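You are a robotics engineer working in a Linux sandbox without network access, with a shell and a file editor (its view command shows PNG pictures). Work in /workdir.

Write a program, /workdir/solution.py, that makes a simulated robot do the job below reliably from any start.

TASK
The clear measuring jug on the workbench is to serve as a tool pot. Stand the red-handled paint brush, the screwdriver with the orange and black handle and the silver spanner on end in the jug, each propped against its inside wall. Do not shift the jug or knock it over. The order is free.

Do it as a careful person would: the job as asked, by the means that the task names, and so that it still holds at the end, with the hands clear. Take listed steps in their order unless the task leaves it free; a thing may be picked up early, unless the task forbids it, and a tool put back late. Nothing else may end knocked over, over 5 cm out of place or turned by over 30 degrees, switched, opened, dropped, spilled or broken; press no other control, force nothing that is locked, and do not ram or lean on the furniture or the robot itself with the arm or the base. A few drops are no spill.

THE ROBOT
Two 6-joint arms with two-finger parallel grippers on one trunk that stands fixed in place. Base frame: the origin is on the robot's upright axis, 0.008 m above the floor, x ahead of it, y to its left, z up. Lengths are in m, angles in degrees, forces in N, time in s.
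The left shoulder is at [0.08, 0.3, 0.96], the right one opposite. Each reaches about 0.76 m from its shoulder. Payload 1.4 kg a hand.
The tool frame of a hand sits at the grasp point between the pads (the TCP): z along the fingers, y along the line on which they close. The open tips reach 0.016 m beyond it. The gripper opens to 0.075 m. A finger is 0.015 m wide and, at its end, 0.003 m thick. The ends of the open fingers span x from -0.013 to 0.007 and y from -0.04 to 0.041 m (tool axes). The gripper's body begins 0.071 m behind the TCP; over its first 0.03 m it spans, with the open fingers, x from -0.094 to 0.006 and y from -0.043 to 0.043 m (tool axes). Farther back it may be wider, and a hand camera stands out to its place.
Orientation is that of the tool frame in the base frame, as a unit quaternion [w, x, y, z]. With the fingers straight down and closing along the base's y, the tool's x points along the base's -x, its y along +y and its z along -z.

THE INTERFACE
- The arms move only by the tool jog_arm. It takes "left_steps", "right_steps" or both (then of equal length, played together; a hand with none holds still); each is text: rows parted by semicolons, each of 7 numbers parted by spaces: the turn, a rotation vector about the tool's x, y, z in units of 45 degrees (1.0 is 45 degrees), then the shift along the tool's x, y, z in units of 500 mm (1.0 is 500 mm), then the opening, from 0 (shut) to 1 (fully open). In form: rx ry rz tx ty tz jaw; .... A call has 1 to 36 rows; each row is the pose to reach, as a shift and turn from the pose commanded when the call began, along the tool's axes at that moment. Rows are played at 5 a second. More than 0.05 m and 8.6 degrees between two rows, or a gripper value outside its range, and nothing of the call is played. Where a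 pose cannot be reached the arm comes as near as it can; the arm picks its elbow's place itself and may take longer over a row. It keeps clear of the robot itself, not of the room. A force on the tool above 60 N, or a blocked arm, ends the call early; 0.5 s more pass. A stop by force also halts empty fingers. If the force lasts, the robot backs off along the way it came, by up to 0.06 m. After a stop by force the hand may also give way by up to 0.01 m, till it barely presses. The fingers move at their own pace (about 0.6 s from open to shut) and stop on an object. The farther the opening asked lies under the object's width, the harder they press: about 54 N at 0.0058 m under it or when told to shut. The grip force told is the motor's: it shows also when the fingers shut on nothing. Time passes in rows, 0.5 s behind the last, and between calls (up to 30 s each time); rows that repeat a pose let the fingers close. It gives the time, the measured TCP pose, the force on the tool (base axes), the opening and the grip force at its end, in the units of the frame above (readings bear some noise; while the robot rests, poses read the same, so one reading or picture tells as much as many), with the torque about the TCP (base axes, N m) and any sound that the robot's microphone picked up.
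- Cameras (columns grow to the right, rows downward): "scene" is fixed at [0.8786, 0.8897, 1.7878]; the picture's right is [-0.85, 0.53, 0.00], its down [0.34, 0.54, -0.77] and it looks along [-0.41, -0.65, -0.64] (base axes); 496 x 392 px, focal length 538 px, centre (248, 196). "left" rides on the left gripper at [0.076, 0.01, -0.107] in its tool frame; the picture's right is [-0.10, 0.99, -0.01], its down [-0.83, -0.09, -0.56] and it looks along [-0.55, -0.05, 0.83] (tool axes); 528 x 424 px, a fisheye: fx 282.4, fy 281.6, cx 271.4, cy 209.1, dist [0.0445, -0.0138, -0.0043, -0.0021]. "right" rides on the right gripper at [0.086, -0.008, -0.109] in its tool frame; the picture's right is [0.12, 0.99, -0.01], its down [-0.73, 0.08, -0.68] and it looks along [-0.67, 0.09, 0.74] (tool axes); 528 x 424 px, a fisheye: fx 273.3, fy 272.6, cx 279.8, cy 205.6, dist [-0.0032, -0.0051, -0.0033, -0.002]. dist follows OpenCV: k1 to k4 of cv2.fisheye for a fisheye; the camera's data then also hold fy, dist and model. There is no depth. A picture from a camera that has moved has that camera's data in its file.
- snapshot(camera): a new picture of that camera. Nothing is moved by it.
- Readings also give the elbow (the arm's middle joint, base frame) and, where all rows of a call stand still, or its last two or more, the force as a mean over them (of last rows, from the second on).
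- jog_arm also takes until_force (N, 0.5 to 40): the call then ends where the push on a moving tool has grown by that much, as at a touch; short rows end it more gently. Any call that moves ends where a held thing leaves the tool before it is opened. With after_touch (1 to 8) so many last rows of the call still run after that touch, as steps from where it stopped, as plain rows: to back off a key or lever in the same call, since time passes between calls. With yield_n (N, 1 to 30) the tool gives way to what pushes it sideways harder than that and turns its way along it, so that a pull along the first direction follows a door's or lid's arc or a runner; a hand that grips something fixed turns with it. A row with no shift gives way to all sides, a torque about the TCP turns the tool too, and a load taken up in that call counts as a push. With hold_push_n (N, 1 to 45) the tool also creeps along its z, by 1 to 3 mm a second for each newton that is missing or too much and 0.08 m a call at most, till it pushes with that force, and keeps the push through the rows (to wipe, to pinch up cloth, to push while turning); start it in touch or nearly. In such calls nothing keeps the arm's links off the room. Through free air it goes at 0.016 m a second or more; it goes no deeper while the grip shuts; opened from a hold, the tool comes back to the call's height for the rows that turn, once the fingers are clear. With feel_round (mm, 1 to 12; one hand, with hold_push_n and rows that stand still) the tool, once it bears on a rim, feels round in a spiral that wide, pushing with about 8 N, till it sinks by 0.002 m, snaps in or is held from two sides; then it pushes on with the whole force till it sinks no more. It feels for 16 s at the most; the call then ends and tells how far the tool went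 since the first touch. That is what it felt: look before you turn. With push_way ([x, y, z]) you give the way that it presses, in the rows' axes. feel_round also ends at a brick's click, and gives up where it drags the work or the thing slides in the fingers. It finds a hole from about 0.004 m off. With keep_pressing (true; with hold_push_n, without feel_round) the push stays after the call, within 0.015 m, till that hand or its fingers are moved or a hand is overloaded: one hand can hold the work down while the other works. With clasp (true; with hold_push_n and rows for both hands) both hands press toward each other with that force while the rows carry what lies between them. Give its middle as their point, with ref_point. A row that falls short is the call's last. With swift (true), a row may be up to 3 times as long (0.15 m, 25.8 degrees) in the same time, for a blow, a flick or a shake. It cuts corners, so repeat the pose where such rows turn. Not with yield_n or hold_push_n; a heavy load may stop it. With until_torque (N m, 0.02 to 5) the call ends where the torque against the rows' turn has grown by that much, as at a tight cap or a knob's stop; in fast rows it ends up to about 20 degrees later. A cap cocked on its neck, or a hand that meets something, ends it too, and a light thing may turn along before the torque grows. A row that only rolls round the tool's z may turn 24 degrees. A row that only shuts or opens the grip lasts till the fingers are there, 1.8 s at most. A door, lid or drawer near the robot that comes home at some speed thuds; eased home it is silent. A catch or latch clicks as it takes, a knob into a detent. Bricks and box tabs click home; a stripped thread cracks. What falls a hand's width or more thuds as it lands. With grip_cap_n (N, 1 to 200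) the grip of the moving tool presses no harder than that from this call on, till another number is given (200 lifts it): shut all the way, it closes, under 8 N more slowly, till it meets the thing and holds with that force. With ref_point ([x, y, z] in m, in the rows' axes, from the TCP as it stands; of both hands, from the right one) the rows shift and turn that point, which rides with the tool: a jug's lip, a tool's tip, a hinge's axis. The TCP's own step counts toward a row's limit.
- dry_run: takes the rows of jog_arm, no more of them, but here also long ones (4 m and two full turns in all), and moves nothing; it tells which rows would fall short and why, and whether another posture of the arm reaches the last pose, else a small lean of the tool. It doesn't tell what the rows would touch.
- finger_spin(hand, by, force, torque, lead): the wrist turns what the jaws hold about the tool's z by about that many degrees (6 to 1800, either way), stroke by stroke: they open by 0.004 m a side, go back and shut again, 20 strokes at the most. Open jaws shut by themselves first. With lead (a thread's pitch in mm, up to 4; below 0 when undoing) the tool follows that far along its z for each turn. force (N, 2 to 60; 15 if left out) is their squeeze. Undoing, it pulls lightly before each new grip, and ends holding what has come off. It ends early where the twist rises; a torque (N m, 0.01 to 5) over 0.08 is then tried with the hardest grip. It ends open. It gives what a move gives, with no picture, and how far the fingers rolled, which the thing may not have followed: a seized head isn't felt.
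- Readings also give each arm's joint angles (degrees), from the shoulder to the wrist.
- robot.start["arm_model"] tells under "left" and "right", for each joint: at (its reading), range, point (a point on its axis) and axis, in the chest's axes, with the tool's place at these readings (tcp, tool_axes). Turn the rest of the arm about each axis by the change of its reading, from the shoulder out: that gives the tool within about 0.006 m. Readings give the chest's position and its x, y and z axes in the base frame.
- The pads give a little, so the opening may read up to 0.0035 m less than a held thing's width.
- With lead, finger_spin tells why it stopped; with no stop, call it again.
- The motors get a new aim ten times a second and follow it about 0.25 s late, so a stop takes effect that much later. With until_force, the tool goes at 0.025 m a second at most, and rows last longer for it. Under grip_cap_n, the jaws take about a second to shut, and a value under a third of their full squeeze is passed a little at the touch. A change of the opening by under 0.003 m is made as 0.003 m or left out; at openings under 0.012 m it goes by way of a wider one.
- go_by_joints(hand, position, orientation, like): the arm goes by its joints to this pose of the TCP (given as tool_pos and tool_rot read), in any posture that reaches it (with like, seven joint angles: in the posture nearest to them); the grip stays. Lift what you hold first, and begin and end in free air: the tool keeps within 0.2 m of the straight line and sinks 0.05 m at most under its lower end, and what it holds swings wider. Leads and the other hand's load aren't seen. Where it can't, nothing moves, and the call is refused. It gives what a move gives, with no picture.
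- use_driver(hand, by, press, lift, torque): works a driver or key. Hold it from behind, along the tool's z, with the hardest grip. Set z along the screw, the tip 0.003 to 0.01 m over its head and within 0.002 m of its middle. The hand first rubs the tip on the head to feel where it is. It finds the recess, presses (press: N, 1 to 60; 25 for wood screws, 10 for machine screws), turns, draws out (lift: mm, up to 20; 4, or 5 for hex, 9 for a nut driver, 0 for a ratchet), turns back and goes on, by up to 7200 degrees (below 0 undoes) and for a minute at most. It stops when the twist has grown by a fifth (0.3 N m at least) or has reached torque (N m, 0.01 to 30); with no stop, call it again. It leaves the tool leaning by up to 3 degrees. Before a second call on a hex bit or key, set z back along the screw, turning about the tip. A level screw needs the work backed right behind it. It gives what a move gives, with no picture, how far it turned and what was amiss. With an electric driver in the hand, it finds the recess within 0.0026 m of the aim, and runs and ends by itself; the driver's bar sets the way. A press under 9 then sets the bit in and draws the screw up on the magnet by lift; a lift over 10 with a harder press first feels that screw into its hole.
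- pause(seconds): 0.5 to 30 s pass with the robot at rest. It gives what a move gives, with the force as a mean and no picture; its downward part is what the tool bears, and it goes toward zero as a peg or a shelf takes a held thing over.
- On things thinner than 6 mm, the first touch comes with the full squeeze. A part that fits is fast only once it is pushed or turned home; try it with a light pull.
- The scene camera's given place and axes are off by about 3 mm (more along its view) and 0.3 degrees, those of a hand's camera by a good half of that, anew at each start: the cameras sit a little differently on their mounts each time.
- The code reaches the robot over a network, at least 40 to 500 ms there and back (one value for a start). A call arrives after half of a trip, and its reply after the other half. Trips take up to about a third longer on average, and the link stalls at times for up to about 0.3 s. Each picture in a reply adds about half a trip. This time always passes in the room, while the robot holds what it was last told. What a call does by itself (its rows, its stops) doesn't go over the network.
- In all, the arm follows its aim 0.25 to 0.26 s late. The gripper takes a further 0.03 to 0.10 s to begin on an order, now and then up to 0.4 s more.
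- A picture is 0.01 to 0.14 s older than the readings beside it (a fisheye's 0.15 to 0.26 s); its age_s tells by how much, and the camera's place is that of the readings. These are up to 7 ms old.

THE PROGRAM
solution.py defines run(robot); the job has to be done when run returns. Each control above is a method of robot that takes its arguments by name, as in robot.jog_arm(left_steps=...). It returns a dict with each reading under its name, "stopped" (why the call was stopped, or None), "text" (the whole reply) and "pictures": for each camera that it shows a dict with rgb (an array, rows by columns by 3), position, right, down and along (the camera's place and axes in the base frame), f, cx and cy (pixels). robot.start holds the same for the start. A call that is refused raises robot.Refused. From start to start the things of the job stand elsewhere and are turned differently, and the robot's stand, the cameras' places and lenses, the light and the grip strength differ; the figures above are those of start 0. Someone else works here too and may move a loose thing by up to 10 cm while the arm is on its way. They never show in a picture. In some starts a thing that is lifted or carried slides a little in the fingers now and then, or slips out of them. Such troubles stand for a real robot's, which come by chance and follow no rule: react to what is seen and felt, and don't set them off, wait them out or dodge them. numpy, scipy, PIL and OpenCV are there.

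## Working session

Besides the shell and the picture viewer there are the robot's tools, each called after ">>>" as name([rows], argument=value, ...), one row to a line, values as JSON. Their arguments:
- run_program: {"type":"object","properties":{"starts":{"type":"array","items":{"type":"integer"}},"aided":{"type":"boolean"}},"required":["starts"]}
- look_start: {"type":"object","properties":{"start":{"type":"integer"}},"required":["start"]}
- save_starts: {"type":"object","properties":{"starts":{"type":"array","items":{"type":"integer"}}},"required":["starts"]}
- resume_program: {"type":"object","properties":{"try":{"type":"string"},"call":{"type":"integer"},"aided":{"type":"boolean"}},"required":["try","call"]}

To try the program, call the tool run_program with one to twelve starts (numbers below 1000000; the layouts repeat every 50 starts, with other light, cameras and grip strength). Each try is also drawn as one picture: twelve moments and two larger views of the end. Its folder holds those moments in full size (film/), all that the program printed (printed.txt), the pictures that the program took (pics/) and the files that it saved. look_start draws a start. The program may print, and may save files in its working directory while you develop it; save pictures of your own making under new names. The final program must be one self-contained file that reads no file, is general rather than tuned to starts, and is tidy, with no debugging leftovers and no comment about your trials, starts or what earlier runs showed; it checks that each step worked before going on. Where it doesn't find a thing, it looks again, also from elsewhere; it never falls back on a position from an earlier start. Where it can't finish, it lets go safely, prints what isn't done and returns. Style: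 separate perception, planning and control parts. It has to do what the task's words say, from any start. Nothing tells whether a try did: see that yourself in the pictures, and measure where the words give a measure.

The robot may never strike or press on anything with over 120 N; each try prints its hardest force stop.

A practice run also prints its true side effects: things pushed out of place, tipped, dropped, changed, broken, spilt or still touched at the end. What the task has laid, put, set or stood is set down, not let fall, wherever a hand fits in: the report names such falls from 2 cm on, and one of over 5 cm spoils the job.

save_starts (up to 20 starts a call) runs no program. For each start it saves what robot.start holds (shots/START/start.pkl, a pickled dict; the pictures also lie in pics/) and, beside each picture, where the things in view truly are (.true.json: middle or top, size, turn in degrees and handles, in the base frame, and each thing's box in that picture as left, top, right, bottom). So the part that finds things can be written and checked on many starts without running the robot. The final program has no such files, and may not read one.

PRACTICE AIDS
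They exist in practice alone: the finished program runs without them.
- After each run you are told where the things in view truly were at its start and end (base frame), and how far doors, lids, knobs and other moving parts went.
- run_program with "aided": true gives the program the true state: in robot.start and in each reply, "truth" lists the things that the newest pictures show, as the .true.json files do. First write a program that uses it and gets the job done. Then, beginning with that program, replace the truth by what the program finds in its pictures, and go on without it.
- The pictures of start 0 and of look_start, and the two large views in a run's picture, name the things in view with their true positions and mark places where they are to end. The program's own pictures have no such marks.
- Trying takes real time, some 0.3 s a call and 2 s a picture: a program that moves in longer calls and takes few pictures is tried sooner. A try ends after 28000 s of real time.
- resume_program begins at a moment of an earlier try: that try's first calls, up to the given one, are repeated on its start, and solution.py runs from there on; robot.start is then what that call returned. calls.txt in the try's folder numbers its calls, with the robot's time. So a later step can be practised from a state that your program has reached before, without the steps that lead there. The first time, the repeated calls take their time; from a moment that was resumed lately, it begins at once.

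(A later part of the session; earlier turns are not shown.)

>>> run_program(starts=[0], aided=true)

```text
start 0: the program ran to its end; ended at 28 s after 24 calls; force stops 0; side effects: none; picture: runs/003_start0/film.png
truly, at the start (base frame, m): paint brush middle [0.533, -0.199, 0.86], turned -105.0 degrees; measuring jug middle [0.491, 0.026, 0.924], turned -90.0 degrees; cross screwdriver middle [0.434, -0.258, 0.867], turned 83.0 degrees; spanner middle [0.47, 0.278, 0.855], turned 68.0 degrees; thick screw middle [0.595, 0.274, 0.854], turned -2.0 degrees; thick screw middle [0.599, 0.322, 0.854], turned 2.0 degrees; middle workbench drawer middle [0.636, 0.307, 0.711], slid to 0.0 (shut 0.0, open 0.515); right started screw middle [0.644, 0.498, 0.908], slid to 0.0 (shut 0.0, open 0.022); bench battery charger middle [0.715, 0.191, 0.876], turned -79.0 degrees; pine block middle [0.642, -0.339, 0.873], turned -40.0 degrees; middle started screw middle [0.64, 0.568, 0.908], slid to 0.0 (shut 0.0, open 0.022); sanding block middle [0.683, 0.074, 0.866], turned 3.0 degrees; driver chuck middle [0.728, 0.332, 1.041], turned to 0.0 degrees (shut 0.0, open 360.0); bench charger plug middle [0.685, 0.01, 0.858], turned -83.0 degrees; left started screw middle [0.637, 0.638, 0.908], slid to 0.0 (shut 0.0, open 0.022); driver trigger middle [0.794, 0.347, 0.997], slid to -0.0 (shut 0.0, open 0.007)
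truly, at the end (base frame, m): paint brush middle [0.533, -0.199, 0.86], turned -105.0 degrees; measuring jug middle [0.491, 0.026, 0.924], turned -90.0 degrees; cross screwdriver middle [0.434, -0.258, 0.867], turned 83.0 degrees; spanner middle [0.47, 0.278, 0.855], turned 68.0 degrees; thick screw middle [0.595, 0.274, 0.854], turned -2.0 degrees; thick screw middle [0.599, 0.322, 0.854], turned 2.0 degrees; sanding block middle [0.683, 0.074, 0.866], turned 3.0 degrees; pine block middle [0.642, -0.339, 0.873], turned -40.0 degrees; bench charger plug middle [0.685, 0.01, 0.858], turned -83.0 degrees; bench battery charger middle [0.715, 0.191, 0.876], turned -79.0 degrees; steel plate middle [0.694, -0.128, 0.855], turned -95.0 degrees; driver chuck middle [0.728, 0.332, 1.041], turned to 0.0 degrees (shut 0.0, open 360.0); driver trigger middle [0.794, 0.347, 0.997], slid to -0.0 (shut 0.0, open 0.007)
truly, parts that move: middle workbench drawer slides from 0 (shut) to 515 (open) mm: 0 at the start, 0 to 0 on the way, 0 at the end; right started screw slides from 0 (shut) to 22 (open) mm: 0 at the start, 0 to 0 on the way, 0 at the end; middle started screw slides from 0 (shut) to 22 (open) mm: 0 at the start, 0 to 0 on the way, 0 at the end; driver chuck turns from 0 (shut) to 360 (open) degrees: 0 at the start, 0 to 0 on the way, 0 at the end; left started screw slides from 0 (shut) to 22 (open) mm: 0 at the start, 0 to 0 on the way, 0 at the end; driver trigger slides from 0 (shut) to 7 (open) mm: -0 at the start, -0 to -0 on the way, -0 at the end; right workbench drawer slides from 0 (shut) to 515 (open) mm: 0 at the start, 0 to 0 on the way, 0 at the end
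 screw', 'centre': [0.644, 0.498, 0.908], 'moves': 'slides', 'axis': [0.0, 0.0, -1.0], 'now': 0.0, 'shut_open': [0.0, 0.022]}, {'name': 'driver chuck', 'centre': [0.728, 0.332, 1.041], 'moves': 'turns', 'axis': [-0.97, -0.22, 0.0], 'pivot': [0.733, 0.333, 1.041], 'now': 0.0, 'shut_open': [0.0, 360.0]}, {'name': 'pine block', 'centre': [0.642, -0.339, 0.873], 'size': [0.15, 0.09, 0.044], 'yaw': -40.0, 'tilt': 0, 'foot_top_z': [0.851, 0.895]}, {'name': 'bench battery charger', 'centre': [0.715, 0.191, 0.876], 'size': [0.086, 0.131, 0.05], 'yaw': -79.0, 'tilt': 0, 'foot_top_z': [0.851, 0.901]}, {'name': 'middle started screw', 'centre': [0.64, 0.568, 0.908], 'moves': 'slides', 'axis': [0.0, 0.0, -1.0], 'now': 0.0, 'shut_open': [0.0, 0.022]}, {'name': 'middle workbench drawer', 'centre': [0.636, 0.307, 0.711], 'handles': [[0.376, 0.296, 0.736]], 'moves': 'slides', 'axis': [-1.0, -0.04, 0.0], 'now': 0.0, 'shut_open': [0.0, 0.515]}, {'name': 'sanding block', 'centre': [0.683, 0.074, 0.866], 'size': [0.11, 0.062, 0.03], 'yaw': 3.0, 'tilt': 0, 'foot_top_z': [0.851, 0.881]}, {'name': 'driver trigger', 'centre': [0.794, 0.347, 0.997], 'moves': 'slides', 'axis': [0.97, 0.22, 0.0], 'now': -0.0, 'shut_open': [0.0, 0.007]}, {'name': 'right workbench drawer', 'centre': [0.657, -0.156, 0.711], 'handles': [[0.397, -0.167, 0.736]], 'moves': 'slides', 'axis': [-1.0, -0.04, 0.0], 'now': 0.0, 'shut_open': [0.0, 0.515]}, {'name': 'steel plate', 'centre': [0.694, -0.128, 0.855], 'size': [0.14, 0.11, 0.008], 'yaw': -95.0, 'tilt': 0, 'foot_top_z': [0.851, 0.859]}]}
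right cmd [ 0.3059 -0.2984  1.0845] err [-0.0029 -0.0005 -0.0508] [ 0.3 -0.3  0.3] [] 1.3474032878875732
taken
dict_keys(['stopped', 'text', 'taken', 'truth', 'pictures'])
left hand would fall short: row 1 (row 1: joint 4 at its end (1 is at the shoulder); short by 0.299 m and 0.0 degrees; no clear posture reaches the last pose from here)
left cmd [0.42 0.25 1.07] err [-0.0021  0.0007 -0.0739] [-0.2 -0.2  0.2] [] 1.4622952938079834
right cmd [ 0.42 -0.2   1.07] err [-0.0678 -0.0552 -0.0427] [  0.6  -0.9 -22.4] [] 0.9565143585205078
left cmd [0.4  0.13 1.1 ] err [ 0.0006  0.0029 -0.0765] [0.3 0.5 0.7] [] 2.1009342670440674
right cmd [ 0.4 -0.1  1.1] err [-0.0248 -0.0532 -0.0429] [  0.5  -0.4 -21.7] [] 1.9463083744049072
right cmd [ 0.45 -0.1   1.12] err [-0.0288 -0.0716 -0.0388] [  1.   -0.7 -21.8] [] 1.7097036838531494
right cmd [ 0.45 -0.1   1.12] err [-0.0297 -0.0723 -0.0393] [  0.   -0.9 -22.1] [] 2.5211358070373535
```

```bash
cd /workdir; ls runs/003_start0 runs/003_start0/*/; cut -c1-200 runs/003_start0/calls.txt; python3 -c "
import pickle
L=pickle.load(open('runs/003_start0/log.pkl','rb'))
print(L[0]['text']); print(L[0].keys())
for o in L:
    if 'time' in o: print(o['stopped'],[l for l in o['text'].split('\n') if 'short' in l or 'joint' in l])
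"
cat > mont.py <<'E'
import sys
from PIL import Image, ImageDraw
def mont(fs,out,cols=3,scale=1.0):
    ims=[Image.open(f).convert('RGB') if isinstance(f,str) else Image.fromarray(f) for f in fs]
    w=int(max(i.width for i in ims)*scale);h=int(max(i.height for i in ims)*scale)
    W=Image.new('RGB',(w*cols,h*((len(ims)+cols-1)//cols)))
    for k,i in enumerate(ims):
        i=i.resize((int(i.width*scale),int(i.height*scale)),Image.LANCZOS)
        if isinstance(fs[k],str): ImageDraw.Draw(i).text((2,2),'/'.join(fs[k].split('/')[-3::2]),fill=(255,255,0))
        W.paste(i,(w*(k%cols),h*(k//cols)))
    W.save(out)
if __name__=='__main__':
    mont(sys.argv[4:],sys.argv[1],int(sys.argv[2]),float(sys.argv[3]))
E
python3 mont.py pics/a.png 3 1 runs/003_start0/pics/*.png
```

```text
runs/003_start0:
calls.txt
film
film.png
log.pkl
pics
printed.txt
solution.py

runs/003_start0/film/:
00_0s.png
01_4s.png
02_4s.png
03_9s.png
04_10s.png
05_17s.png
06_17s.png
07_17s.png
08_21s.png
09_26s.png
10_26s.png
11_28s.png

runs/003_start0/pics/:
000_left.json
000_left.png
000_right.json
000_right.png
000_scene.json
000_scene.png
003_scene.json
003_scene.png
004_left.json
004_left.png
005_right.json
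005_right.png
010_scene.json
010_scene.png
011_left.json
011_left.png
012_right.json
012_right.png
016_scene.json
016_scene.png
017_left.json
017_left.png
018_right.json
018_right.png
020_scene.json
020_scene.png
021_left.json
021_left.png
022_right.json
022_right.png
024_scene.json
024_scene.png
025_left.json
025_left.png
026_right.json
026_right.png
1 1.8 s jog_arm
2 3.9 s jog_arm
3 4.2 s snapshot
4 4.7 s snapshot
5 5.2 s snapshot
6 5.7 s dry_run
7 7.9 s jog_arm
8 9.4 s jog_arm
9 9.7 s snapshot
10 10.2 s snapshot
11 10.7 s snapshot
12 14.0 s jog_arm
13 16.9 s jog_arm
14 17.2 s snapshot
15 17.8 s snapshot
16 18.3 s snapshot
17 20.9 s jog_arm
18 21.2 s snapshot
19 21.7 s snapshot
20 22.2 s snapshot
21 26.0 s jog_arm
22 26.4 s snapshot
23 26.9 s snapshot
24 27.4 s snapshot
time: 1.8
left_tool_pos: [0.3958, 0.3008, 1.0101]
left_tool_rot: [0.003, 0.0, 1.0, -0.003]
left_ft_force: [0.6, 0.9, 1.2]
left_moment: [-0.02, 0.02, -0.01]
left_grip_width: 0.075
left_grip_force: 0.0
left_joint angles: [-0.3, 24.9, 0.0, 67.1, 87.6, 89.7, -0.3]
left_elbow: [0.191, 0.301, 1.199]
left hand out of reach, approached as far as the arm can: row 5 (row 5: joint 4 at its end (1 is at the shoulder); short by 0.018 m and 0.0 degrees)
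right_tool_pos: [0.3059, -0.2983, 0.8845]
right_tool_rot: [0.001, -0.003, 1.0, 0.003]
right_ft_force: [0.1, -0.1, 0.9]
right_moment: [0.03, 0.03, 0.0]
right_grip_width: 0.075
right_grip_force: 0.1
right_joint angles: [0.2, 7.9, 0.0, 118.4, 53.6, 89.6, -0.3]
right_elbow: [0.1159, -0.3, 1.2209]
left joints allow a turn about the tool's z of: [120.0, -120.0]
chest position: [0.0001, -0.0001, 0.96]
chest axes: [[1.0, 0.0, 0.0], [0.0, 1.0, 0.0], [0.0, 0.0, 1.0]]
dict_keys(['stopped', 'text', 'time', 'left_tool_pos', 'left_tool_rot', 'left_ft_force', 'left_moment', 'left_grip_width', 'left_grip_force', 'left_joint angles', 'left_elbow', 'left hand out of reach, approached as far as the arm can', 'right_tool_pos', 'right_tool_rot', 'right_ft_force', 'right_moment', 'right_grip_width', 'right_grip_force', 'right_joint angles', 'right_elbow', "left joints allow a turn about the tool's z of", 'chest position', 'chest axes', 'truth', 'pictures'])
None ['left_joint angles: [-0.3, 24.9, 0.0, 67.1, 87.6, 89.7, -0.3]', 'left hand out of reach, approached as far as the arm can: row 5 (row 5: joint 4 at its end (1 is at the shoulder); short by 0.018 m and 0.0 degrees)', 'right_joint angles: [0.2, 7.9, 0.0, 118.4, 53.6, 89.6, -0.3]', "left joints allow a turn about the tool's z of: [120.0, -120.0]"]
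None ['left_joint angles: [-0.3, 24.9, 0.0, 67.1, 87.6, 89.6, -0.3]', 'right_joint angles: [0.1, 4.0, 0.0, 88.1, 87.5, 89.7, -0.3]', 'right hand out of reach, approached as far as the arm can: row 6 (row 6: joint 4 at its end (1 is at the shoulder); short by 0.021 m and 0.0 degrees)', "right joints allow a turn about the tool's z of: [120.0, -110.0]"]
None ['left_joint angles: [11.1, 29.7, 0.0, 63.3, 86.8, 89.8, -28.7]', 'right_joint angles: [0.1, 4.0, 0.0, 88.1, 87.5, 89.6, -0.3]', "left joints allow a turn about the tool's z of: [90.0, -150.0]"]
None ['left_joint angles: [11.1, 29.7, 0.0, 63.3, 86.8, 89.9, -28.6]', 'right_joint angles: [9.7, 15.0, 0.0, 76.6, 87.5, 89.8, -7.8]', 'right hand out of reach, approached as far as the arm can: row 3 (row 3: joint 4 at its end (1 is at the shoulder); short by 0.009 m and 2.0 degrees)', "right joints allow a turn about the tool's z of: [130.0, -110.0]"]
None ['left_joint angles: [12.3, 6.1, 0.0, 95.5, 54.0, 45.4, -56.5]', 'right_joint angles: [9.7, 15.0, 0.0, 76.6, 87.4, 89.8, -7.8]', "left joints allow a turn about the tool's z of: [60.0, -180.0]"]
None ['left_joint angles: [12.3, 6.1, 0.0, 95.5, 54.0, 45.4, -56.5]', 'right_joint angles: [37.3, -1.9, 0.0, 95.0, 59.1, 127.3, 49.7]', "right joints allow a turn about the tool's z of: [60.0, -180.0]"]
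None ['left_joint angles: [12.3, 6.1, 0.0, 95.5, 54.0, 45.4, -56.5]', 'right_joint angles: [42.6, -10.2, 0.0, 136.8, -37.9, 154.3, 0.0]', "right joints allow a turn about the tool's z of: [110.0, -110.0]"]
None ['left_joint angles: [12.3, 6.1, 0.0, 95.5, 54.0, 45.4, -56.5]', 'right_joint angles: [38.3, -13.5, 0.0, 151.2, -49.5, 150.4, 88.7]', "right joints allow a turn about the tool's z of: [20.0, -200.0]"]
```

View /workdir/pics/a.png

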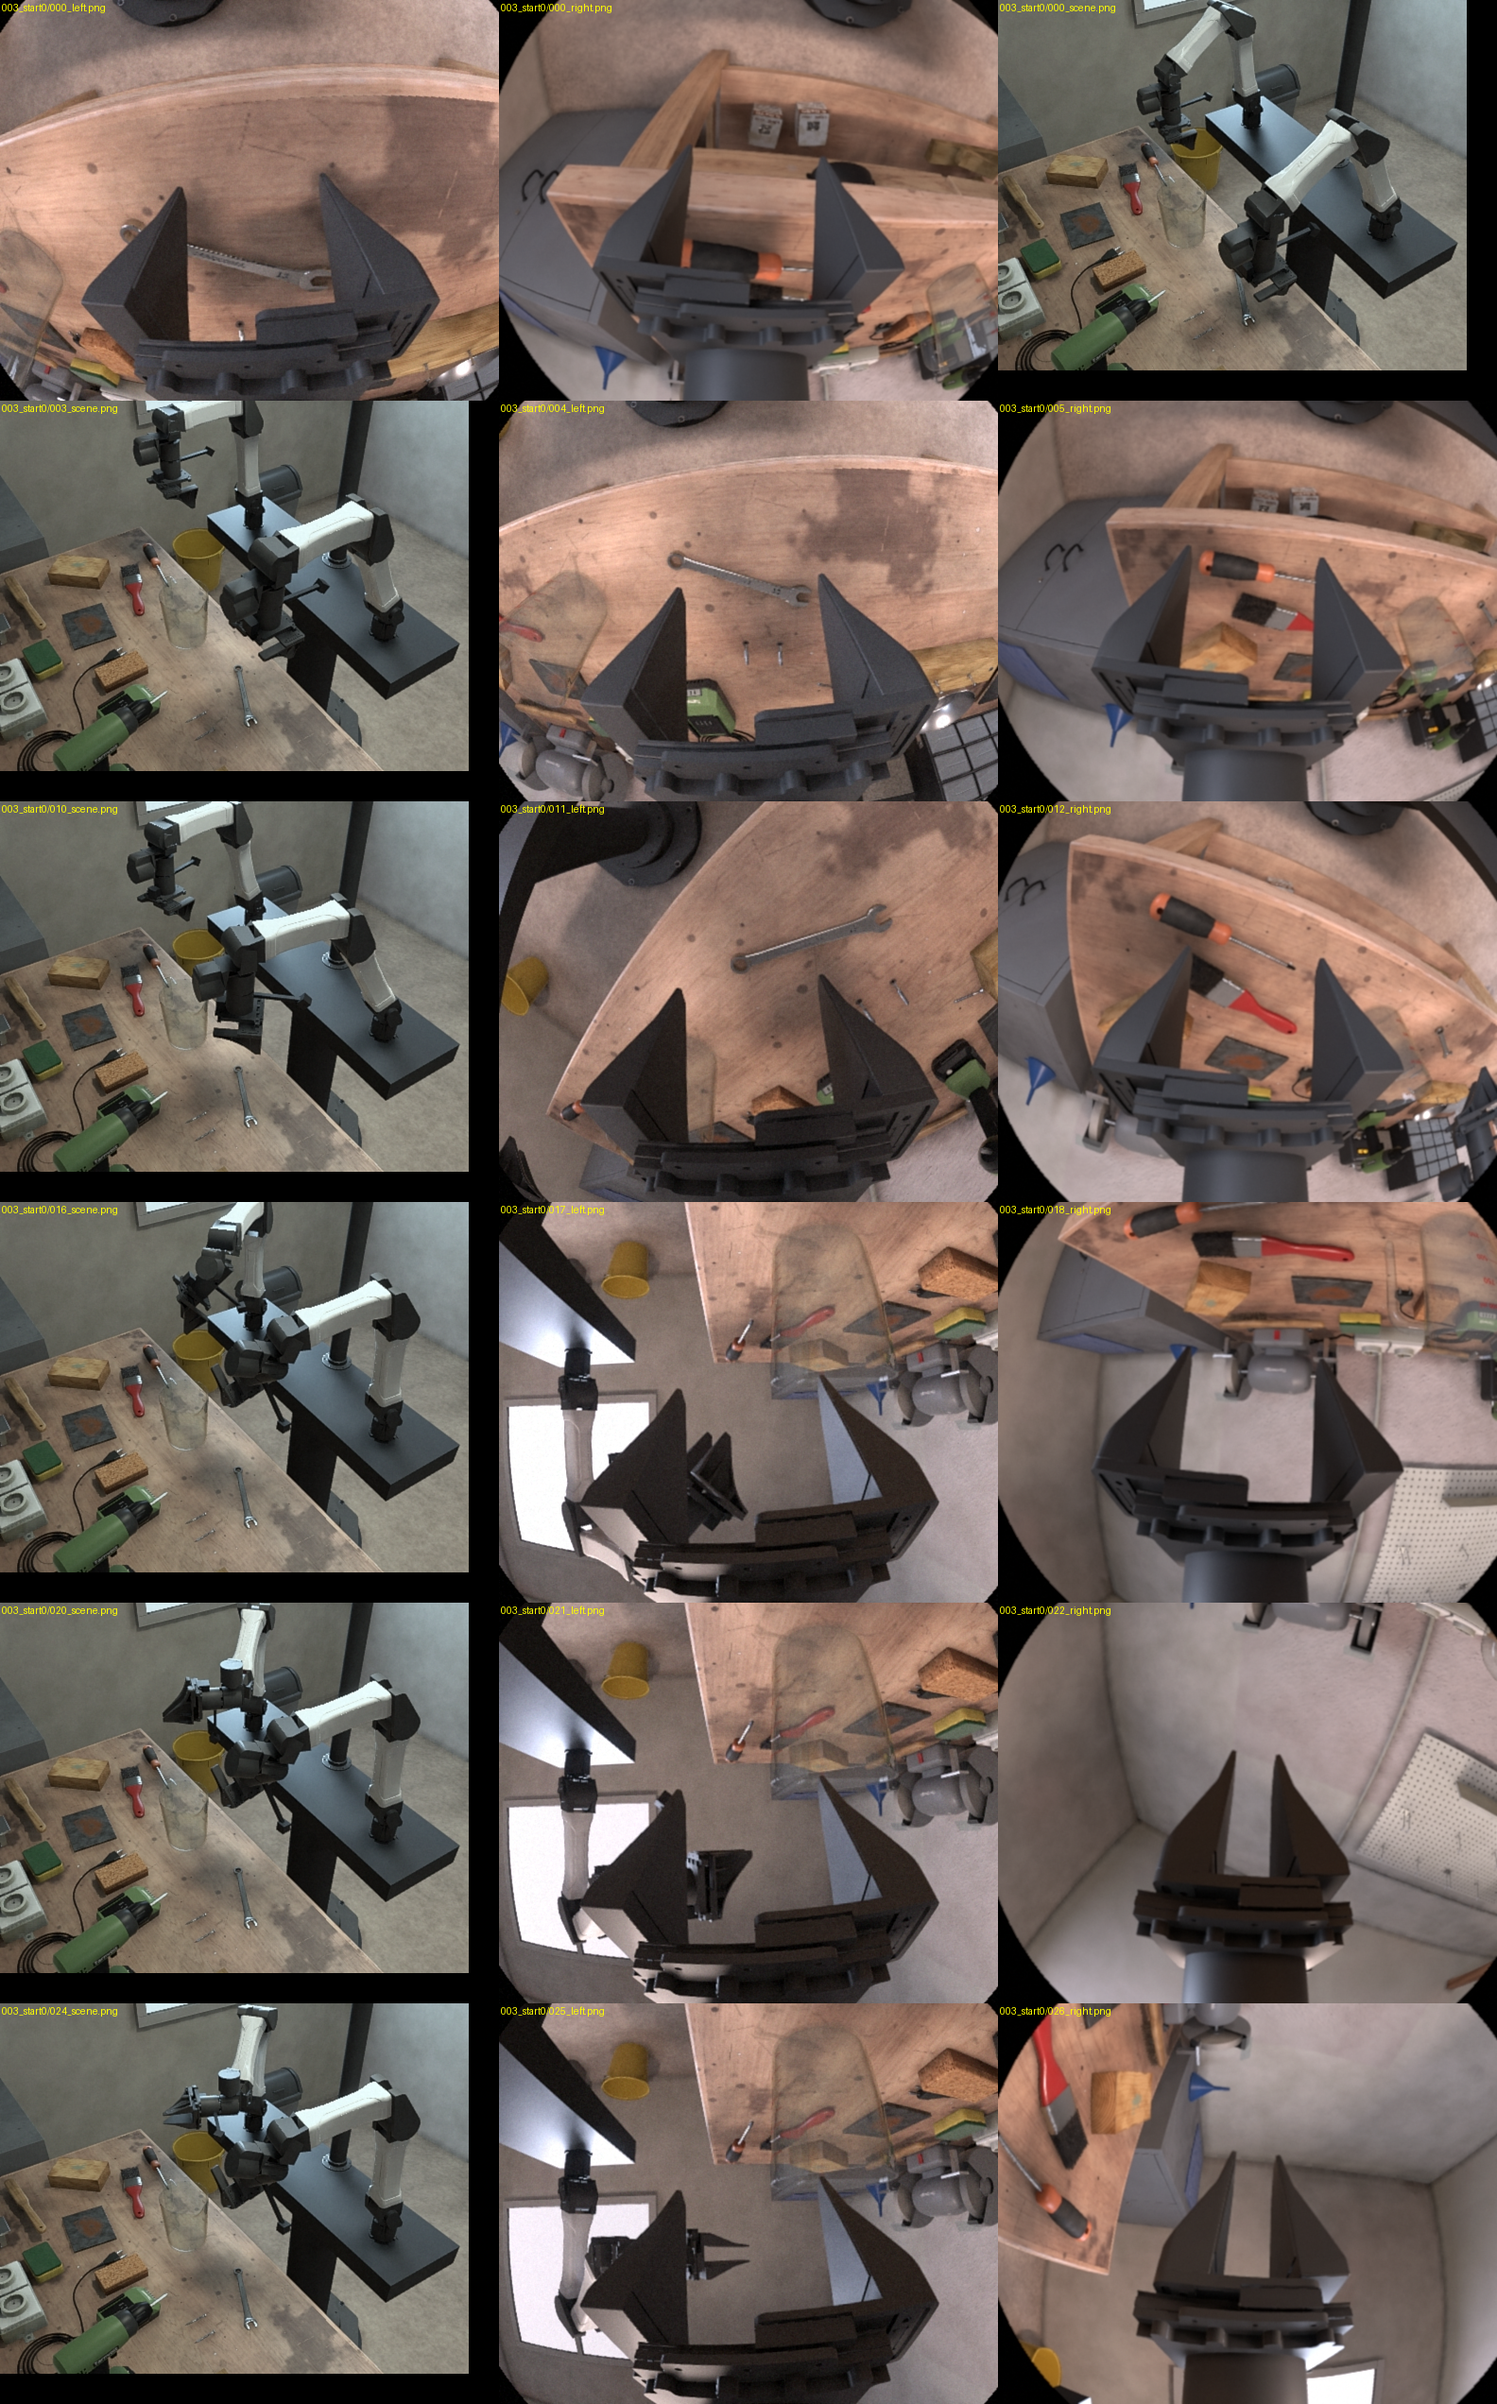

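```bash
cd /workdir; cat > dev.py <<'E'
import numpy as np, pickle, json, cv2
from scipy.spatial.transform import Rotation as Rot
from scipy.optimize import least_squares
np.set_printoptions(precision=3,suppress=True,linewidth=160)
def camR(c): return np.array([c['right'],c['down'],c['along']],float).T
def proj(c,P,R=None,p=None):
    R=camR(c) if R is None else R; p=np.array(c['position']) if p is None else p
    Q=(P-p)@R
    if c.get('model')=='fisheye':
        r=np.hypot(Q[...,0],Q[...,1])+1e-12; th=np.arctan2(r,Q[...,2]); k=c['dist']
        td=th*(1+k[0]*th**2+k[1]*th**4+k[2]*th**6+k[3]*th**8)
        return np.stack([c['f']*td*Q[...,0]/r+c['cx'],c['fy']*td*Q[...,1]/r+c['cy']],-1)
    return np.stack([c['f']*Q[...,0]/Q[...,2]+c['cx'],c['f']*Q[...,1]/Q[...,2]+c['cy']],-1)
def corners(t):
    s=np.array(t['size'])/2
    C=np.array([[a,b,d] for a in(-1,1) for b in(-1,1) for d in(-1,1)])*s
    return C@Rot.from_euler('z',t['yaw'],degrees=True).as_matrix().T+t['centre']
def boxfit(c,things,fixpos=False):
    T=[t for t in things if 'box' in t and 'size' in t and t['tilt']<4]
    def res(x):
        R=Rot.from_rotvec(x[:3],degrees=True).as_matrix()@camR(c);p=np.array(c['position'])+x[3:]/1000
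        r=[]
        for t in T:
            u=proj(c,corners(t),R,p); r+=list(np.r_[u.min(0),u.max(0)]-t['box'])
        return np.r_[r,x[3:]/(0.1 if fixpos else 30),x[:3]/30]
    s=least_squares(res,np.zeros(6),loss='soft_l1')
    return s.x,len(T),np.median(abs(res(np.zeros(6))[:-6])),np.median(abs(s.fun[:-6]))
E
python3 -c "
from dev import *
L=pickle.load(open('runs/003_start0/log.pkl','rb'))
print(L[3]['truth'][:3] if isinstance(L[3]['truth'],list) else L[3]['truth'])
for s in range(10):
    d=pickle.load(open(f'shots/{s}/start.pkl','rb'))
    for c in ['scene','left','right']:
        print(s,c,*boxfit(d['pictures'][c],json.load(open(f'shots/{s}/pics/000_{c}.true.json'))['things']))
for s in range(0,40,3):
    d=pickle.load(open(f'shots/{s}/start.pkl','rb'))
    for c in ['left','right']:
        q=d[c+'_tool_rot'];R=Rot.from_quat([*q[1:],q[0]]).as_matrix();p=d['pictures'][c]
        print(s,c,R.T@(p['position']-d[c+'_tool_pos']),R.T@p['along'],p['f'],p['rgb'].shape,d[c+'_joint angles'])
"
```

```text
[{'name': 'paint brush', 'centre': [0.533, -0.199, 0.86], 'size': [0.22, 0.051, 0.017], 'yaw': -105.0, 'tilt': 0, 'foot_top_z': [0.851, 0.868], 'handles': [[0.55, -0.137, 0.859]]}, {'name': 'measuring jug', 'centre': [0.491, 0.026, 0.924], 'size': [0.173, 0.12, 0.145], 'yaw': -90.0, 'tilt': 0, 'foot_top_z': [0.851, 0.996], 'handles': [[0.492, -0.055, 0.931]]}, {'name': 'cross screwdriver', 'centre': [0.434, -0.258, 0.867], 'size': [0.204, 0.034, 0.031], 'yaw': 83.0, 'tilt': 0, 'foot_top_z': [0.851, 0.882], 'handles': [[0.427, -0.314, 0.866]]}]
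0 scene [ 2.047  2.13  -1.062 63.7   -8.399 55.966] 9 1.6998946208715893 1.3149425072743384
0 left [-1.458 -0.819  1.072 -9.247  6.65   5.358] 6 8.633297946913274 3.975714209702872
0 right [ -2.008   1.197  -1.452 -25.162  10.748  23.254] 8 3.908806298229763 1.4853942615827975
1 scene [-0.685  2.285  0.334 40.216 12.287 -6.567] 11 2.3450719061341943 1.2173907033422893
1 left [  0.104  -0.175  -0.806 -33.231  21.104  24.778] 7 10.076918081736622 4.625758105910819
1 right [ -0.068  -0.373  -1.381 -27.927  -6.671   8.726] 10 2.403210293489849 1.151700374383097
2 scene [ -1.238   3.415   0.868  63.785  23.256 -16.321] 7 3.4594989318723606 3.495940940290552
2 left [  0.434  -3.471   2.854 -56.48   -2.229 -27.546] 7 7.870263002334397 6.005745833690469
2 right [  -2.932    0.871  -10.886 -139.847    5.893   63.386] 10 10.236870426107203 3.0949113192982622
3 scene [ -1.76    3.139   0.435  54.725  40.409 -21.758] 8 4.654734392358463 2.537441037059395
3 left [ -5.541  -0.682  -0.234  11.22   19.006 -16.037] 6 11.622614775730682 1.7973203058341767
3 right [ -1.219  -3.259   4.101 -14.259  -9.54  -11.514] 6 15.181414282170579 0.6782032459778691
4 scene [-1.79  -0.05   1.023 29.795 11.739 73.436] 6 3.246449760523035 4.032461750041364
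4 left [ 10.213   2.495   2.121 -42.37  -25.264  57.458] 3 12.061518437145608 1.8891660720691448
4 right [ -0.327   0.605  -0.103 -71.875 -59.602  40.85 ] 9 7.676633917781999 2.3967344791688845
5 scene [-1.478  1.395  0.895 40.862  2.791 35.381] 8 1.8345603145716751 1.6660902847181092
5 left [-0.123  0.411  1.867 -7.725  0.249  7.212] 8 5.668910428056606 2.4987581167639092
5 right [  0.503   3.369   0.33  -68.353 -46.146  48.303] 11 11.631853640180395 1.7851485590615255
6 scene [ 1.984  1.02  -0.91  33.061 -2.442 46.261] 8 2.5626906200304944 2.750908429408767
6 left [  0.483  -4.659   2.341 -23.261   0.442  -7.942] 6 8.90602045702721 3.446598053652764
6 right [  0.877   0.64   -1.391 -31.93   -3.365  16.769] 10 6.510796039793547 2.5215297790121554
7 scene [ -0.001   0.488   0.071   6.767 -11.738  20.525] 7 1.8147017703467867 1.8582274648576345
7 left [ -0.299  -3.161   1.142 -21.617   0.188   3.057] 7 9.941481548015474 4.778871782801389
7 right [  1.544   5.515  -2.06  -20.78  -40.127  31.043] 9 5.02092383627928 1.6252274305493017
8 scene [-1.587  0.641  0.114 16.122 13.844 39.624] 7 1.562307327428499 1.7092231429759295
8 left [  8.479  -3.747   2.074 -84.935 -13.859  26.352] 6 6.320608567975 9.009414077426527
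8 right [ -1.478   4.265   1.877 -68.469 -51.568  49.299] 10 20.893479719594865 1.6186862393487047
9 scene [ -6.261  -1.49    1.102  -5.572  88.141 107.408] 11 2.273441668574989 3.32693407493187
9 left [  3.879  -4.084  -0.34  -25.935  -7.91    0.967] 9 7.958261811606718 2.673764606718663
9 right [ -0.6     0.66   -6.883 -15.367  13.061  -1.443] 12 18.785213251171854 3.3069981422330557
0 left [ 0.076  0.011 -0.108] [-0.555 -0.048  0.831] 282.4 (424, 528, 3) [-0.3, 26.7, 0.0, 93.2, 60.0, 89.4, -0.3]
0 right [ 0.085 -0.007 -0.11 ] [-0.671  0.093  0.736] 273.3 (424, 528, 3) [0.2, 7.9, 0.0, 118.4, 53.6, 89.6, -0.3]
3 left [ 0.08   0.007 -0.111] [-0.575 -0.002  0.818] 256.0 (424, 528, 3) [0.3, 26.6, 0.0, 93.4, 60.1, 89.9, -0.4]
3 right [ 0.08  -0.001 -0.11 ] [-0.569  0.078  0.819] 279.6 (424, 528, 3) [-0.3, 26.8, 0.0, 93.5, 60.2, 90.5, -0.2]
6 left [ 0.079  0.013 -0.111] [-0.655 -0.046  0.754] 284.2 (424, 528, 3) [-0.3, 26.4, 0.0, 92.3, 62.1, 89.7, -0.3]
6 right [ 0.085 -0.004 -0.11 ] [-0.621  0.123  0.774] 282.8 (424, 528, 3) [-0.3, 26.5, 0.0, 93.2, 59.8, 90.5, -0.3]
9 left [ 0.081  0.004 -0.109] [-0.592 -0.084  0.802] 265.3 (424, 528, 3) [0.3, 26.4, 0.0, 92.5, 61.7, 90.4, -0.3]
9 right [ 0.079 -0.012 -0.112] [-0.645  0.109  0.756] 271.9 (424, 528, 3) [-0.5, 26.6, 0.0, 93.3, 59.7, 89.6, -0.3]
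12 left [ 0.081  0.01  -0.111] [-0.596 -0.125  0.793] 275.1 (424, 528, 3) [0.2, 26.7, 0.0, 93.2, 59.6, 90.4, -0.3]
12 right [ 0.079 -0.007 -0.107] [-0.611  0.076  0.788] 291.8 (424, 528, 3) [0.3, 26.8, 0.0, 93.4, 60.1, 90.3, -0.4]
15 left [ 0.083  0.011 -0.111] [-0.663 -0.112  0.74 ] 286.5 (424, 528, 3) [0.0, 26.6, 0.0, 93.2, 60.0, 89.6, -0.3]
15 right [ 0.079 -0.001 -0.112] [-0.631  0.033  0.775] 258.7 (424, 528, 3) [-0.3, 7.9, 0.0, 118.4, 53.4, 90.3, -0.3]
18 left [ 0.082  0.009 -0.112] [-0.667 -0.065  0.742] 263.2 (424, 528, 3) [0.1, 26.7, 0.0, 93.2, 59.9, 90.4, -0.2]
18 right [ 0.079 -0.011 -0.11 ] [-0.55   0.11   0.828] 293.6 (424, 528, 3) [-0.3, 7.9, 0.0, 118.4, 53.5, 90.5, -0.2]
21 left [ 0.077  0.012 -0.111] [-0.625 -0.051  0.779] 267.0 (424, 528, 3) [-0.3, 26.7, 0.0, 93.2, 59.9, 89.6, -0.2]
21 right [ 0.086 -0.001 -0.112] [-0.629  0.111  0.769] 284.5 (424, 528, 3) [-0.3, 26.7, 0.0, 93.4, 59.9, 89.7, -0.2]
24 left [ 0.081  0.006 -0.113] [-0.627 -0.031  0.778] 291.3 (424, 528, 3) [0.2, 26.7, 0.0, 93.2, 60.0, 90.4, -0.2]
24 right [ 0.075 -0.005 -0.108] [-0.671  0.011  0.741] 276.3 (424, 528, 3) [-0.3, 8.0, 0.0, 118.3, 53.5, 89.6, -0.3]
27 left [ 0.086  0.004 -0.109] [-0.643 -0.049  0.765] 282.2 (424, 528, 3) [0.2, 26.7, 0.0, 93.4, 59.6, 90.3, -0.2]
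27 right [ 0.078 -0.007 -0.112] [-0.541  0.101  0.835] 272.0 (424, 528, 3) [0.1, 26.7, 0.0, 93.4, 59.4, 89.7, -0.2]
30 left [ 0.076  0.013 -0.108] [-0.543 -0.05   0.839] 261.2 (424, 528, 3) [0.2, 26.7, 0.0, 93.3, 60.0, 90.5, -0.3]
30 right [ 0.075 -0.011 -0.108] [-0.557  0.092  0.826] 266.3 (424, 528, 3) [-0.3, 26.7, 0.0, 93.4, 59.8, 90.4, -0.3]
33 left [ 0.086  0.012 -0.11 ] [-0.56  -0.075  0.825] 286.1 (424, 528, 3) [0.3, 26.6, 0.0, 93.3, 59.7, 90.3, -0.2]
33 right [ 0.082 -0.009 -0.112] [-0.545  0.045  0.837] 275.5 (424, 528, 3) [0.3, 7.9, 0.0, 118.4, 53.3, 90.4, -0.2]
36 left [ 0.083  0.01  -0.108] [-0.576 -0.039  0.816] 294.4 (424, 528, 3) [-0.3, 26.5, 0.0, 92.7, 61.5, 90.4, -0.2]
36 right [ 0.086 -0.011 -0.113] [-0.594  0.062  0.802] 274.9 (424, 528, 3) [-54.5, 24.9, 0.0, 95.9, 58.7, 90.6, -54.4]
39 left [ 0.079  0.007 -0.107] [-0.634 -0.062  0.771] 263.6 (424, 528, 3) [0.3, 26.6, 0.0, 92.8, 61.3, 90.3, -0.3]
39 right [ 0.081 -0.01  -0.106] [-0.633  0.006  0.774] 253.6 (424, 528, 3) [-0.1, 26.7, 0.0, 93.5, 59.8, 89.5, -0.3]
```

```bash
cd /workdir; ls . runs; python3 -c "
import pickle,numpy as np
np.set_printoptions(precision=4,suppress=True)
for s in (0,4,32):
    d=pickle.load(open(f'shots/{s}/start.pkl','rb'))
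    print(d['chest position'],d['chest axes'])
    for h in ('left','right'): print(s,h,d[h+'_joint angles'],d[h+'_tool_pos'],d[h+'_tool_rot'],d['arm_model'][h]['at'],d['arm_model'][h]['tcp'])
"
```

```text
.:
dev.py
dump.py
mont.py
pics
runs
shots
solution.py
start0

runs:
003_start0
[0.0001, -0.0001, 0.96] [[1.0, 0.0, 0.0], [0.0, 1.0, 0.0], [0.0, 0.0, 1.0]]
0 left [-0.3, 26.7, 0.0, 93.2, 60.0, 89.4, -0.3] [0.3973, 0.3004, 0.8855] [0.001, 0.0, 1.0, -0.005] [-0.31, 26.67, 0.0, 93.25, 59.97, 89.4, -0.33] [0.3972, 0.3003, -0.0747]
0 right [0.2, 7.9, 0.0, 118.4, 53.6, 89.6, -0.3] [0.3059, -0.2984, 0.8845] [0.001, -0.003, 1.0, 0.003] [0.16, 7.92, 0.0, 118.36, 53.59, 89.59, -0.25] [0.306, -0.2983, -0.0755]
[0.0001, -0.0001, 0.96] [[1.0, 0.0, 0.0], [0.0, 1.0, 0.0], [0.0, 0.0, 1.0]]
4 left [-0.3, 26.6, 0.0, 93.2, 60.0, 89.7, -0.3] [0.3976, 0.3008, 0.8857] [0.002, 0.0, 1.0, -0.003] [-0.26, 26.64, 0.0, 93.2, 60.0, 89.69, -0.26] [0.3974, 0.3008, -0.0743]
4 right [-46.8, 26.2, 0.0, 93.3, 59.8, 90.5, -46.6] [0.2766, -0.5796, 0.8883] [0.001, 0.002, 1.0, -0.008] [-46.8, 26.15, 0.0, 93.34, 59.77, 90.53, -46.56] [0.2765, -0.5795, -0.0718]
[-0.0001, -0.0, 0.9601] [[1.0, 0.0, 0.0], [0.0, 1.0, 0.0], [0.0, 0.0, 1.0]]
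32 left [-36.2, 1.3, 0.0, 90.8, 87.6, 89.8, -35.9] [0.238, 0.4615, 1.0343] [0.004, -0.003, 1.0, 0.0] [-36.18, 1.33, 0.0, 90.78, 87.56, 89.77, -35.9] [0.238, 0.4613, 0.0743]
32 right [-0.2, 7.9, 0.0, 118.4, 53.6, 90.4, -0.2] [0.3057, -0.3022, 0.8843] [0.001, 0.0, 1.0, -0.003] [-0.22, 7.94, 0.0, 118.39, 53.59, 90.38, -0.21] [0.3057, -0.3022, -0.0757]
```

```bash
mkdir -p /workdir/parts; cd /workdir; cat > parts/10_geometry.py <<'E'
import cv2
import numpy as np
from scipy import ndimage
from scipy.optimize import least_squares, minimize
from scipy.spatial.transform import Rotation

HANDS = ("left", "right")
UP = np.array([0.0, 0.0, 1.0])


# =============================================================================
# Geometry
# =============================================================================

def unit(v):
    v = np.asarray(v, float)
    return v / np.maximum(np.linalg.norm(v, axis=-1, keepdims=True), 1e-12)


def turn(rotvec):
    """Rotation matrix of a rotation vector given in degrees."""
    return cv2.Rodrigues(np.radians(np.asarray(rotvec, float)))[0]


def rotvec_of(matrix):
    return Rotation.from_matrix(matrix).as_rotvec(degrees=True)


def level(azimuth):
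    """Level unit vector(s) at an azimuth in degrees."""
    a = np.radians(azimuth)
    return np.stack([np.cos(a), np.sin(a), np.zeros_like(a)], -1)


def azimuth_of(v):
    return float(np.degrees(np.arctan2(v[1], v[0])))


def wrap(angle):
    return (angle + 180.0) % 360.0 - 180.0


def hand_axes(azimuth, tilt):
    """Tool axes with the fingers tilted from straight down toward an azimuth, camera underneath."""
    return turn([0, 0, azimuth]) @ turn([0, -tilt, 0]) @ np.diag([-1.0, 1.0, -1.0])


class Pose:
    """A rigid transform: origin p and axes R (as columns)."""

    def __init__(self, p=(0.0, 0.0, 0.0), R=np.eye(3)):
        self.p = np.array(p, float)
        self.R = np.array(R, float)

    def __matmul__(self, other):
        return Pose(self.p + self.R @ other.p, self.R @ other.R)

    def inverse(self):
        return Pose(-self.R.T @ self.p, self.R.T)

    def apply(self, points):
        return np.asarray(points) @ self.R.T + self.p

    def local(self, points):
        return (np.asarray(points) - self.p) @ self.R

    def shifted(self, by):
        return Pose(self.p + by, self.R)

    def nudged(self, x):
        """Turned by x[:3] degrees about its origin and shifted by x[3:6] millimetres."""
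        return Pose(self.p + 0.001 * np.asarray(x[3:6]), turn(x[:3]) @ self.R)

    def toward(self, other, share):
        return Pose(self.p + share * (other.p - self.p), self.R @ turn(share * rotvec_of(self.R.T @ other.R)))

    def gap(self, other):
        """Distance and angle to another pose."""
        return np.linalg.norm(other.p - self.p), np.linalg.norm(rotvec_of(self.R.T @ other.R))


class Kinematics:
    """One arm: a swivel, three parallel pitch joints, a side bend and a roll."""

    USED = [0, 1, 3, 4, 5, 6]
    NEUTRAL = np.array([0.0, 0.0, 90.0, 90.0, 90.0, 0.0])

    def __init__(self, model, chest):
        self.axes = unit(np.array(model["axis"])[self.USED] @ chest.R.T)
        self.points = chest.apply(np.array(model["point"])[self.USED])
        self.tool = chest @ Pose(model["tcp"], Rotation.from_matrix(np.transpose(model["tool_axes"])).as_matrix())
        self.at = np.array(model["at"])[self.USED]
        self.low, self.high = np.array(model["range"])[self.USED].T
        links = self.links(self.NEUTRAL)
        self.axes = np.array([link.R @ axis for link, axis in zip(links, self.axes)])
        self.points = np.array([link.apply(point) for link, point in zip(links, self.points)])
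        self.tool, self.at = links[-1] @ self.tool, self.NEUTRAL
        self.wrist = np.array([*self.points[5, :2], self.points[4, 2]])
        self.shoulder = self.points[1]

    def links(self, q):
        poses, pose = [], Pose()
        for axis, point, angle in zip(self.axes, self.points, q - self.at):
            R = turn(axis * angle)
            pose = pose @ Pose(point - R @ point, R)
            poses.append(pose)
        return poses

    def forward(self, q):
        return self.links(q)[-1] @ self.tool

    def inverse(self, pose):
        """Elbow-up joint angles for a tool pose, or None where it is too far away."""
        move = pose @ self.tool.inverse()
        wrist = move.apply(self.wrist) - self.points[0]
        swivel = azimuth_of(wrist)
        back = turn([0, 0, -swivel])
        M = back @ move.R
        pitch = np.degrees(np.arctan2(M[0, 2], M[2, 2]))
        bend = np.degrees(np.arcsin(np.clip(-M[1, 2], -1, 1)))
        roll = np.degrees(np.arctan2(M[1, 0], M[1, 1]))
        reach = self.points[0] + back @ wrist + turn([0, pitch, 0]) @ (self.points[3] - self.wrist) - self.shoulder
        upper, fore = self.points[2] - self.points[1], self.points[3] - self.points[2]
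        (a, slope_a), (b, slope_b), (c, slope_c) = (
            (np.hypot(v[0], v[2]), np.degrees(np.arctan2(v[0], v[2]))) for v in (upper, fore, reach))
        if not abs(a - b) < c < a + b:
            return None
        lift = slope_c - np.degrees(np.arccos((a * a + c * c - b * b) / (2 * a * c))) - slope_a
        fold = slope_c + np.degrees(np.arccos((b * b + c * c - a * a) / (2 * b * c))) - slope_b - lift
        signs = np.sign([self.axes[0, 2], *self.axes[1:4, 1], self.axes[4, 0], self.axes[5, 2]])
        return self.NEUTRAL + signs * [swivel, lift, fold, pitch - lift - fold, bend, roll]

    def slack(self, pose):
        """Degrees to the nearest joint limit or to a stretched elbow; below zero where out of reach."""
        q = self.inverse(pose)
        if q is None:
            return -90.0
        return float(min(np.min(q - self.low), np.min(self.high - q), q[2] - 22.0))
E
cat > explore1.py <<'E'

import pickle
LOG=[]
def read(o,h):
    q=o[h+'_tool_rot']; return Pose(o[h+'_tool_pos'],Rotation.from_quat([*q[1:],q[0]]).as_matrix())
def run(robot):
    st=robot.start
    K={h:Kinematics(st['arm_model'][h],Pose(st['chest position'],np.transpose(st['chest axes']))) for h in HANDS}
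    S={'o':st}
    T={t['name']:t for t in st['truth']}
    LOG.append(('start',st))
    def go(h,pose,jaw=1,line=False,**kw):
        cur=read(S['o'],h);k=K[h]
        if k.slack(pose)<1: print('unreachable',h,pose.p,k.inverse(pose)); return False
        q0,q1=k.inverse(cur),k.inverse(pose)
        n=1
        while True:
            P=[cur.toward(pose,i/n) if line else k.forward(q0+(q1-q0)*i/n) for i in range(n+1)];P[0]=cur;P[-1]=pose
            g=np.array([a.gap(b) for a,b in zip(P,P[1:])]).max(0)
            if g[0]<.035 and g[1]<8: break
            n+=1
        rows=[]
        for p in P[1:]+[pose]:
            d=cur.inverse()@p; rows.append(' '.join('%.5f'%v for v in [*rotvec_of(d.R)/45,*d.p/.5,jaw]))
        o=robot.jog_arm(**{h+'_steps':';'.join(rows)},**kw);S['o']=o
        r=read(o,h)
        print(h,pose.p.round(3),'err',((r.p-pose.p)*1000).round(1),rotvec_of(r.R@pose.R.T).round(1),'dq',(np.array(o[h+'_joint angles'])[k.USED]-k.inverse(r)).round(1),o['stopped'],o[h+'_ft_force'],[x for x in o if 'reach' in x])
        return True
    def snap(c):
        o=robot.snapshot(camera=c);LOG.append((c,o['pictures'][c],{k:v for k,v in S['o'].items() if k not in('truth','pictures')},o['truth']))
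    def park(h,s): go(h,Pose([.30,s*.36,1.10],hand_axes(s*10,20)))
    for h,s in (('left',1),('right',-1)):
        c=read(S['o'],h); go(h,Pose([*c.p[:2],1.06],hand_axes(azimuth_of(-c.R[:,0]),15)),line=True); park(h,s)
    snap('scene')
    J=np.array(T['measuring jug']['centre'])-0.015*level(T['measuring jug']['yaw']); z0=T['measuring jug']['foot_top_z'][0]
    for h,s in (('left',1),('right',-1)):
        for x,y,z,az,t in [(.36,.26,1.09,0,15),(.46,.26,1.09,0,18),(.54,.26,1.08,0,22),(.46,.14,1.09,-10,20),(.40,.04,1.10,-20,20),(.48,.04,1.08,-20,25),(.48,.14,1.09,-60,25),(.46,.26,1.06,-80,25)]:
            if go(h,Pose([x,s*y,z],hand_axes(s*az,t))): snap(h)
        az0=azimuth_of(J-K[h].shoulder)
        for daz,t,back,z in [(0,30,.04,1.12),(0,45,.10,1.10),(-s*30,45,.10,1.10),(s*20,45,.10,1.1),(0,55,.12,1.06),(0,45,0,1.06),(0,45,0,1.16)]:
            az=az0+daz
            if go(h,Pose([*(J-back*level(az))[:2],z],hand_axes(az,t))): snap(h)
        go(h,Pose([.42,s*.3,1.08],hand_axes(0,18)))
        for n in (['spanner'] if s>0 else ['paint brush','cross screwdriver']):
            t=T[n]
            for yaw in (t['yaw'],t['yaw']+180):
                c=np.array(t['centre']); ax=hand_axes(yaw,-20)
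                p=c+0.04*level(yaw)
                if abs(wrap(yaw))>110 or np.linalg.norm((p+.1*level(yaw)-J)[:2])<.17 or np.linalg.norm((p-.05*level(yaw)-J)[:2])<.17: continue
                if not go(h,Pose([*p[:2],z0+.09],ax)): continue
                snap(h)
                if go(h,Pose([*p[:2],z0+.06],ax),line=True): snap(h)
                go(h,Pose([*p[:2],z0+.09],ax),line=True)
                go(h,Pose([.42,s*.3,1.06],hand_axes(0,18))); snap(h)
        park(h,s)
    snap('scene')
    pickle.dump(LOG,open('log.pkl','wb'))
E
cat parts/10_geometry.py explore1.py > solution.py
python3 -c "
from solution import *
np.set_printoptions(precision=4,suppress=True)
d=pickle.load(open('shots/4/start.pkl','rb'))
L=pickle.load(open('runs/003_start0/log.pkl','rb'))
for h in HANDS:
    k=Kinematics(d['arm_model'][h],Pose(d['chest position']))
    print(k.points,k.axes,k.tool.p,k.tool.R,sep='\n')
    for o in L:
        if 'time' in o:
            q=np.array(o[h+'_joint angles'])[k.USED]; print(k.inverse(read(o,h))-q,k.forward(q).gap(read(o,h)))
"
```

```text
[[0.0601 0.2999 0.9191]
 [0.0801 0.2999 0.96  ]
 [0.0801 0.2999 1.224 ]
 [0.3251 0.2999 1.284 ]
 [0.3646 0.2999 1.21  ]
 [0.3251 0.2999 1.1747]]
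[[ 0.      0.     -1.    ]
 [ 0.      1.      0.    ]
 [ 0.      1.     -0.    ]
 [ 0.      1.      0.    ]
 [ 1.     -0.      0.    ]
 [ 0.      0.0001  1.    ]]
[0.2811 0.2999 1.0437]
[[-1.     -0.     -0.    ]
 [-0.      1.     -0.0001]
 [ 0.     -0.0001 -1.    ]]
[ 0.0152  0.03    0.002   0.0249 -0.0425  0.0158] (np.float64(0.00025617995540810873), np.float64(0.07118154725416671))
[-0.0205 -0.1186  0.1983 -0.1365 -0.0579 -0.0191] (np.float64(0.0002420597583036903), np.float64(0.0811230532427125))
[ 0.0104 -0.0782  0.073  -0.0062  0.0539  0.0399] (np.float64(0.0003731561540886285), np.float64(0.06302755836803973))
[-0.0215 -0.0847  0.0831 -0.0095 -0.046  -0.053 ] (np.float64(0.0003479318696679474), np.float64(0.0554366174723133))
[-0.0091  0.0355 -0.0781  0.0688 -0.0404 -0.1685] (np.float64(0.0002457259321814946), np.float64(0.14898224335107704))
[-0.0127  0.0578 -0.1032  0.0751 -0.042  -0.1732] (np.float64(0.000325655856877524), np.float64(0.14898224335107704))
[-0.0091  0.0355 -0.0781  0.0688 -0.0404 -0.1685] (np.float64(0.0002457259321814946), np.float64(0.14898224335107704))
[-0.0091  0.0355 -0.0781  0.0688 -0.0404 -0.1685] (np.float64(0.0002457259321814946), np.float64(0.14898224335107704))
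[[ 0.0601 -0.3001  0.9191]
 [ 0.0801 -0.3001  0.96  ]
 [ 0.0801 -0.3001  1.224 ]
 [ 0.3251 -0.3001  1.284 ]
 [ 0.3646 -0.3001  1.21  ]
 [ 0.3251 -0.3001  1.1747]]
[[ 0.      0.      1.    ]
 [-0.      1.     -0.    ]
 [-0.      1.     -0.    ]
 [-0.      1.     -0.    ]
 [-1.     -0.      0.0001]
 [-0.0002  0.     -1.    ]]
[ 0.281  -0.3001  1.0437]
[[-1.      0.0001 -0.0002]
 [ 0.0001  1.      0.    ]
 [ 0.0002  0.     -1.    ]]
[ 0.0197  0.0179 -0.0465  0.0046  0.0577  0.1734] (np.float64(0.00024489692733170403), np.float64(0.16564625501140426))
[ 0.0017  0.012   0.0011  0.0345 -0.0428  0.0561] (np.float64(0.00018751351079514586), np.float64(0.08409174429134332))
[ 0.0192  0.0343 -0.0229  0.0365  0.0569 -0.0411] (np.float64(0.000166520039132887), np.float64(0.09559188874453264))
[ 0.0898 -0.0206 -0.0327 -0.0911 -0.0112 -0.0168] (np.float64(0.0006620184026310663), np.float64(0.17988548664531437))
[ 0.0727  0.0053 -0.0659  0.0158 -0.0105  0.0793] (np.float64(0.0004971140011629656), np.float64(0.04604157466265221))
[-0.0131 -0.021  -0.0586  0.0139 -0.0157  0.0031] (np.float64(0.0004665099641923218), np.float64(0.07568064613189492))
[ 0.0486  0.0764 -0.1127  0.0808  0.1913 -0.0436] (np.float64(0.00014039643288993016), np.float64(0.16530124406507235))
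[-0.0146 -0.0072  0.0542 -0.0652  0.0092 -0.1082] (np.float64(0.00033551706173930027), np.float64(0.09101667137630605))
```

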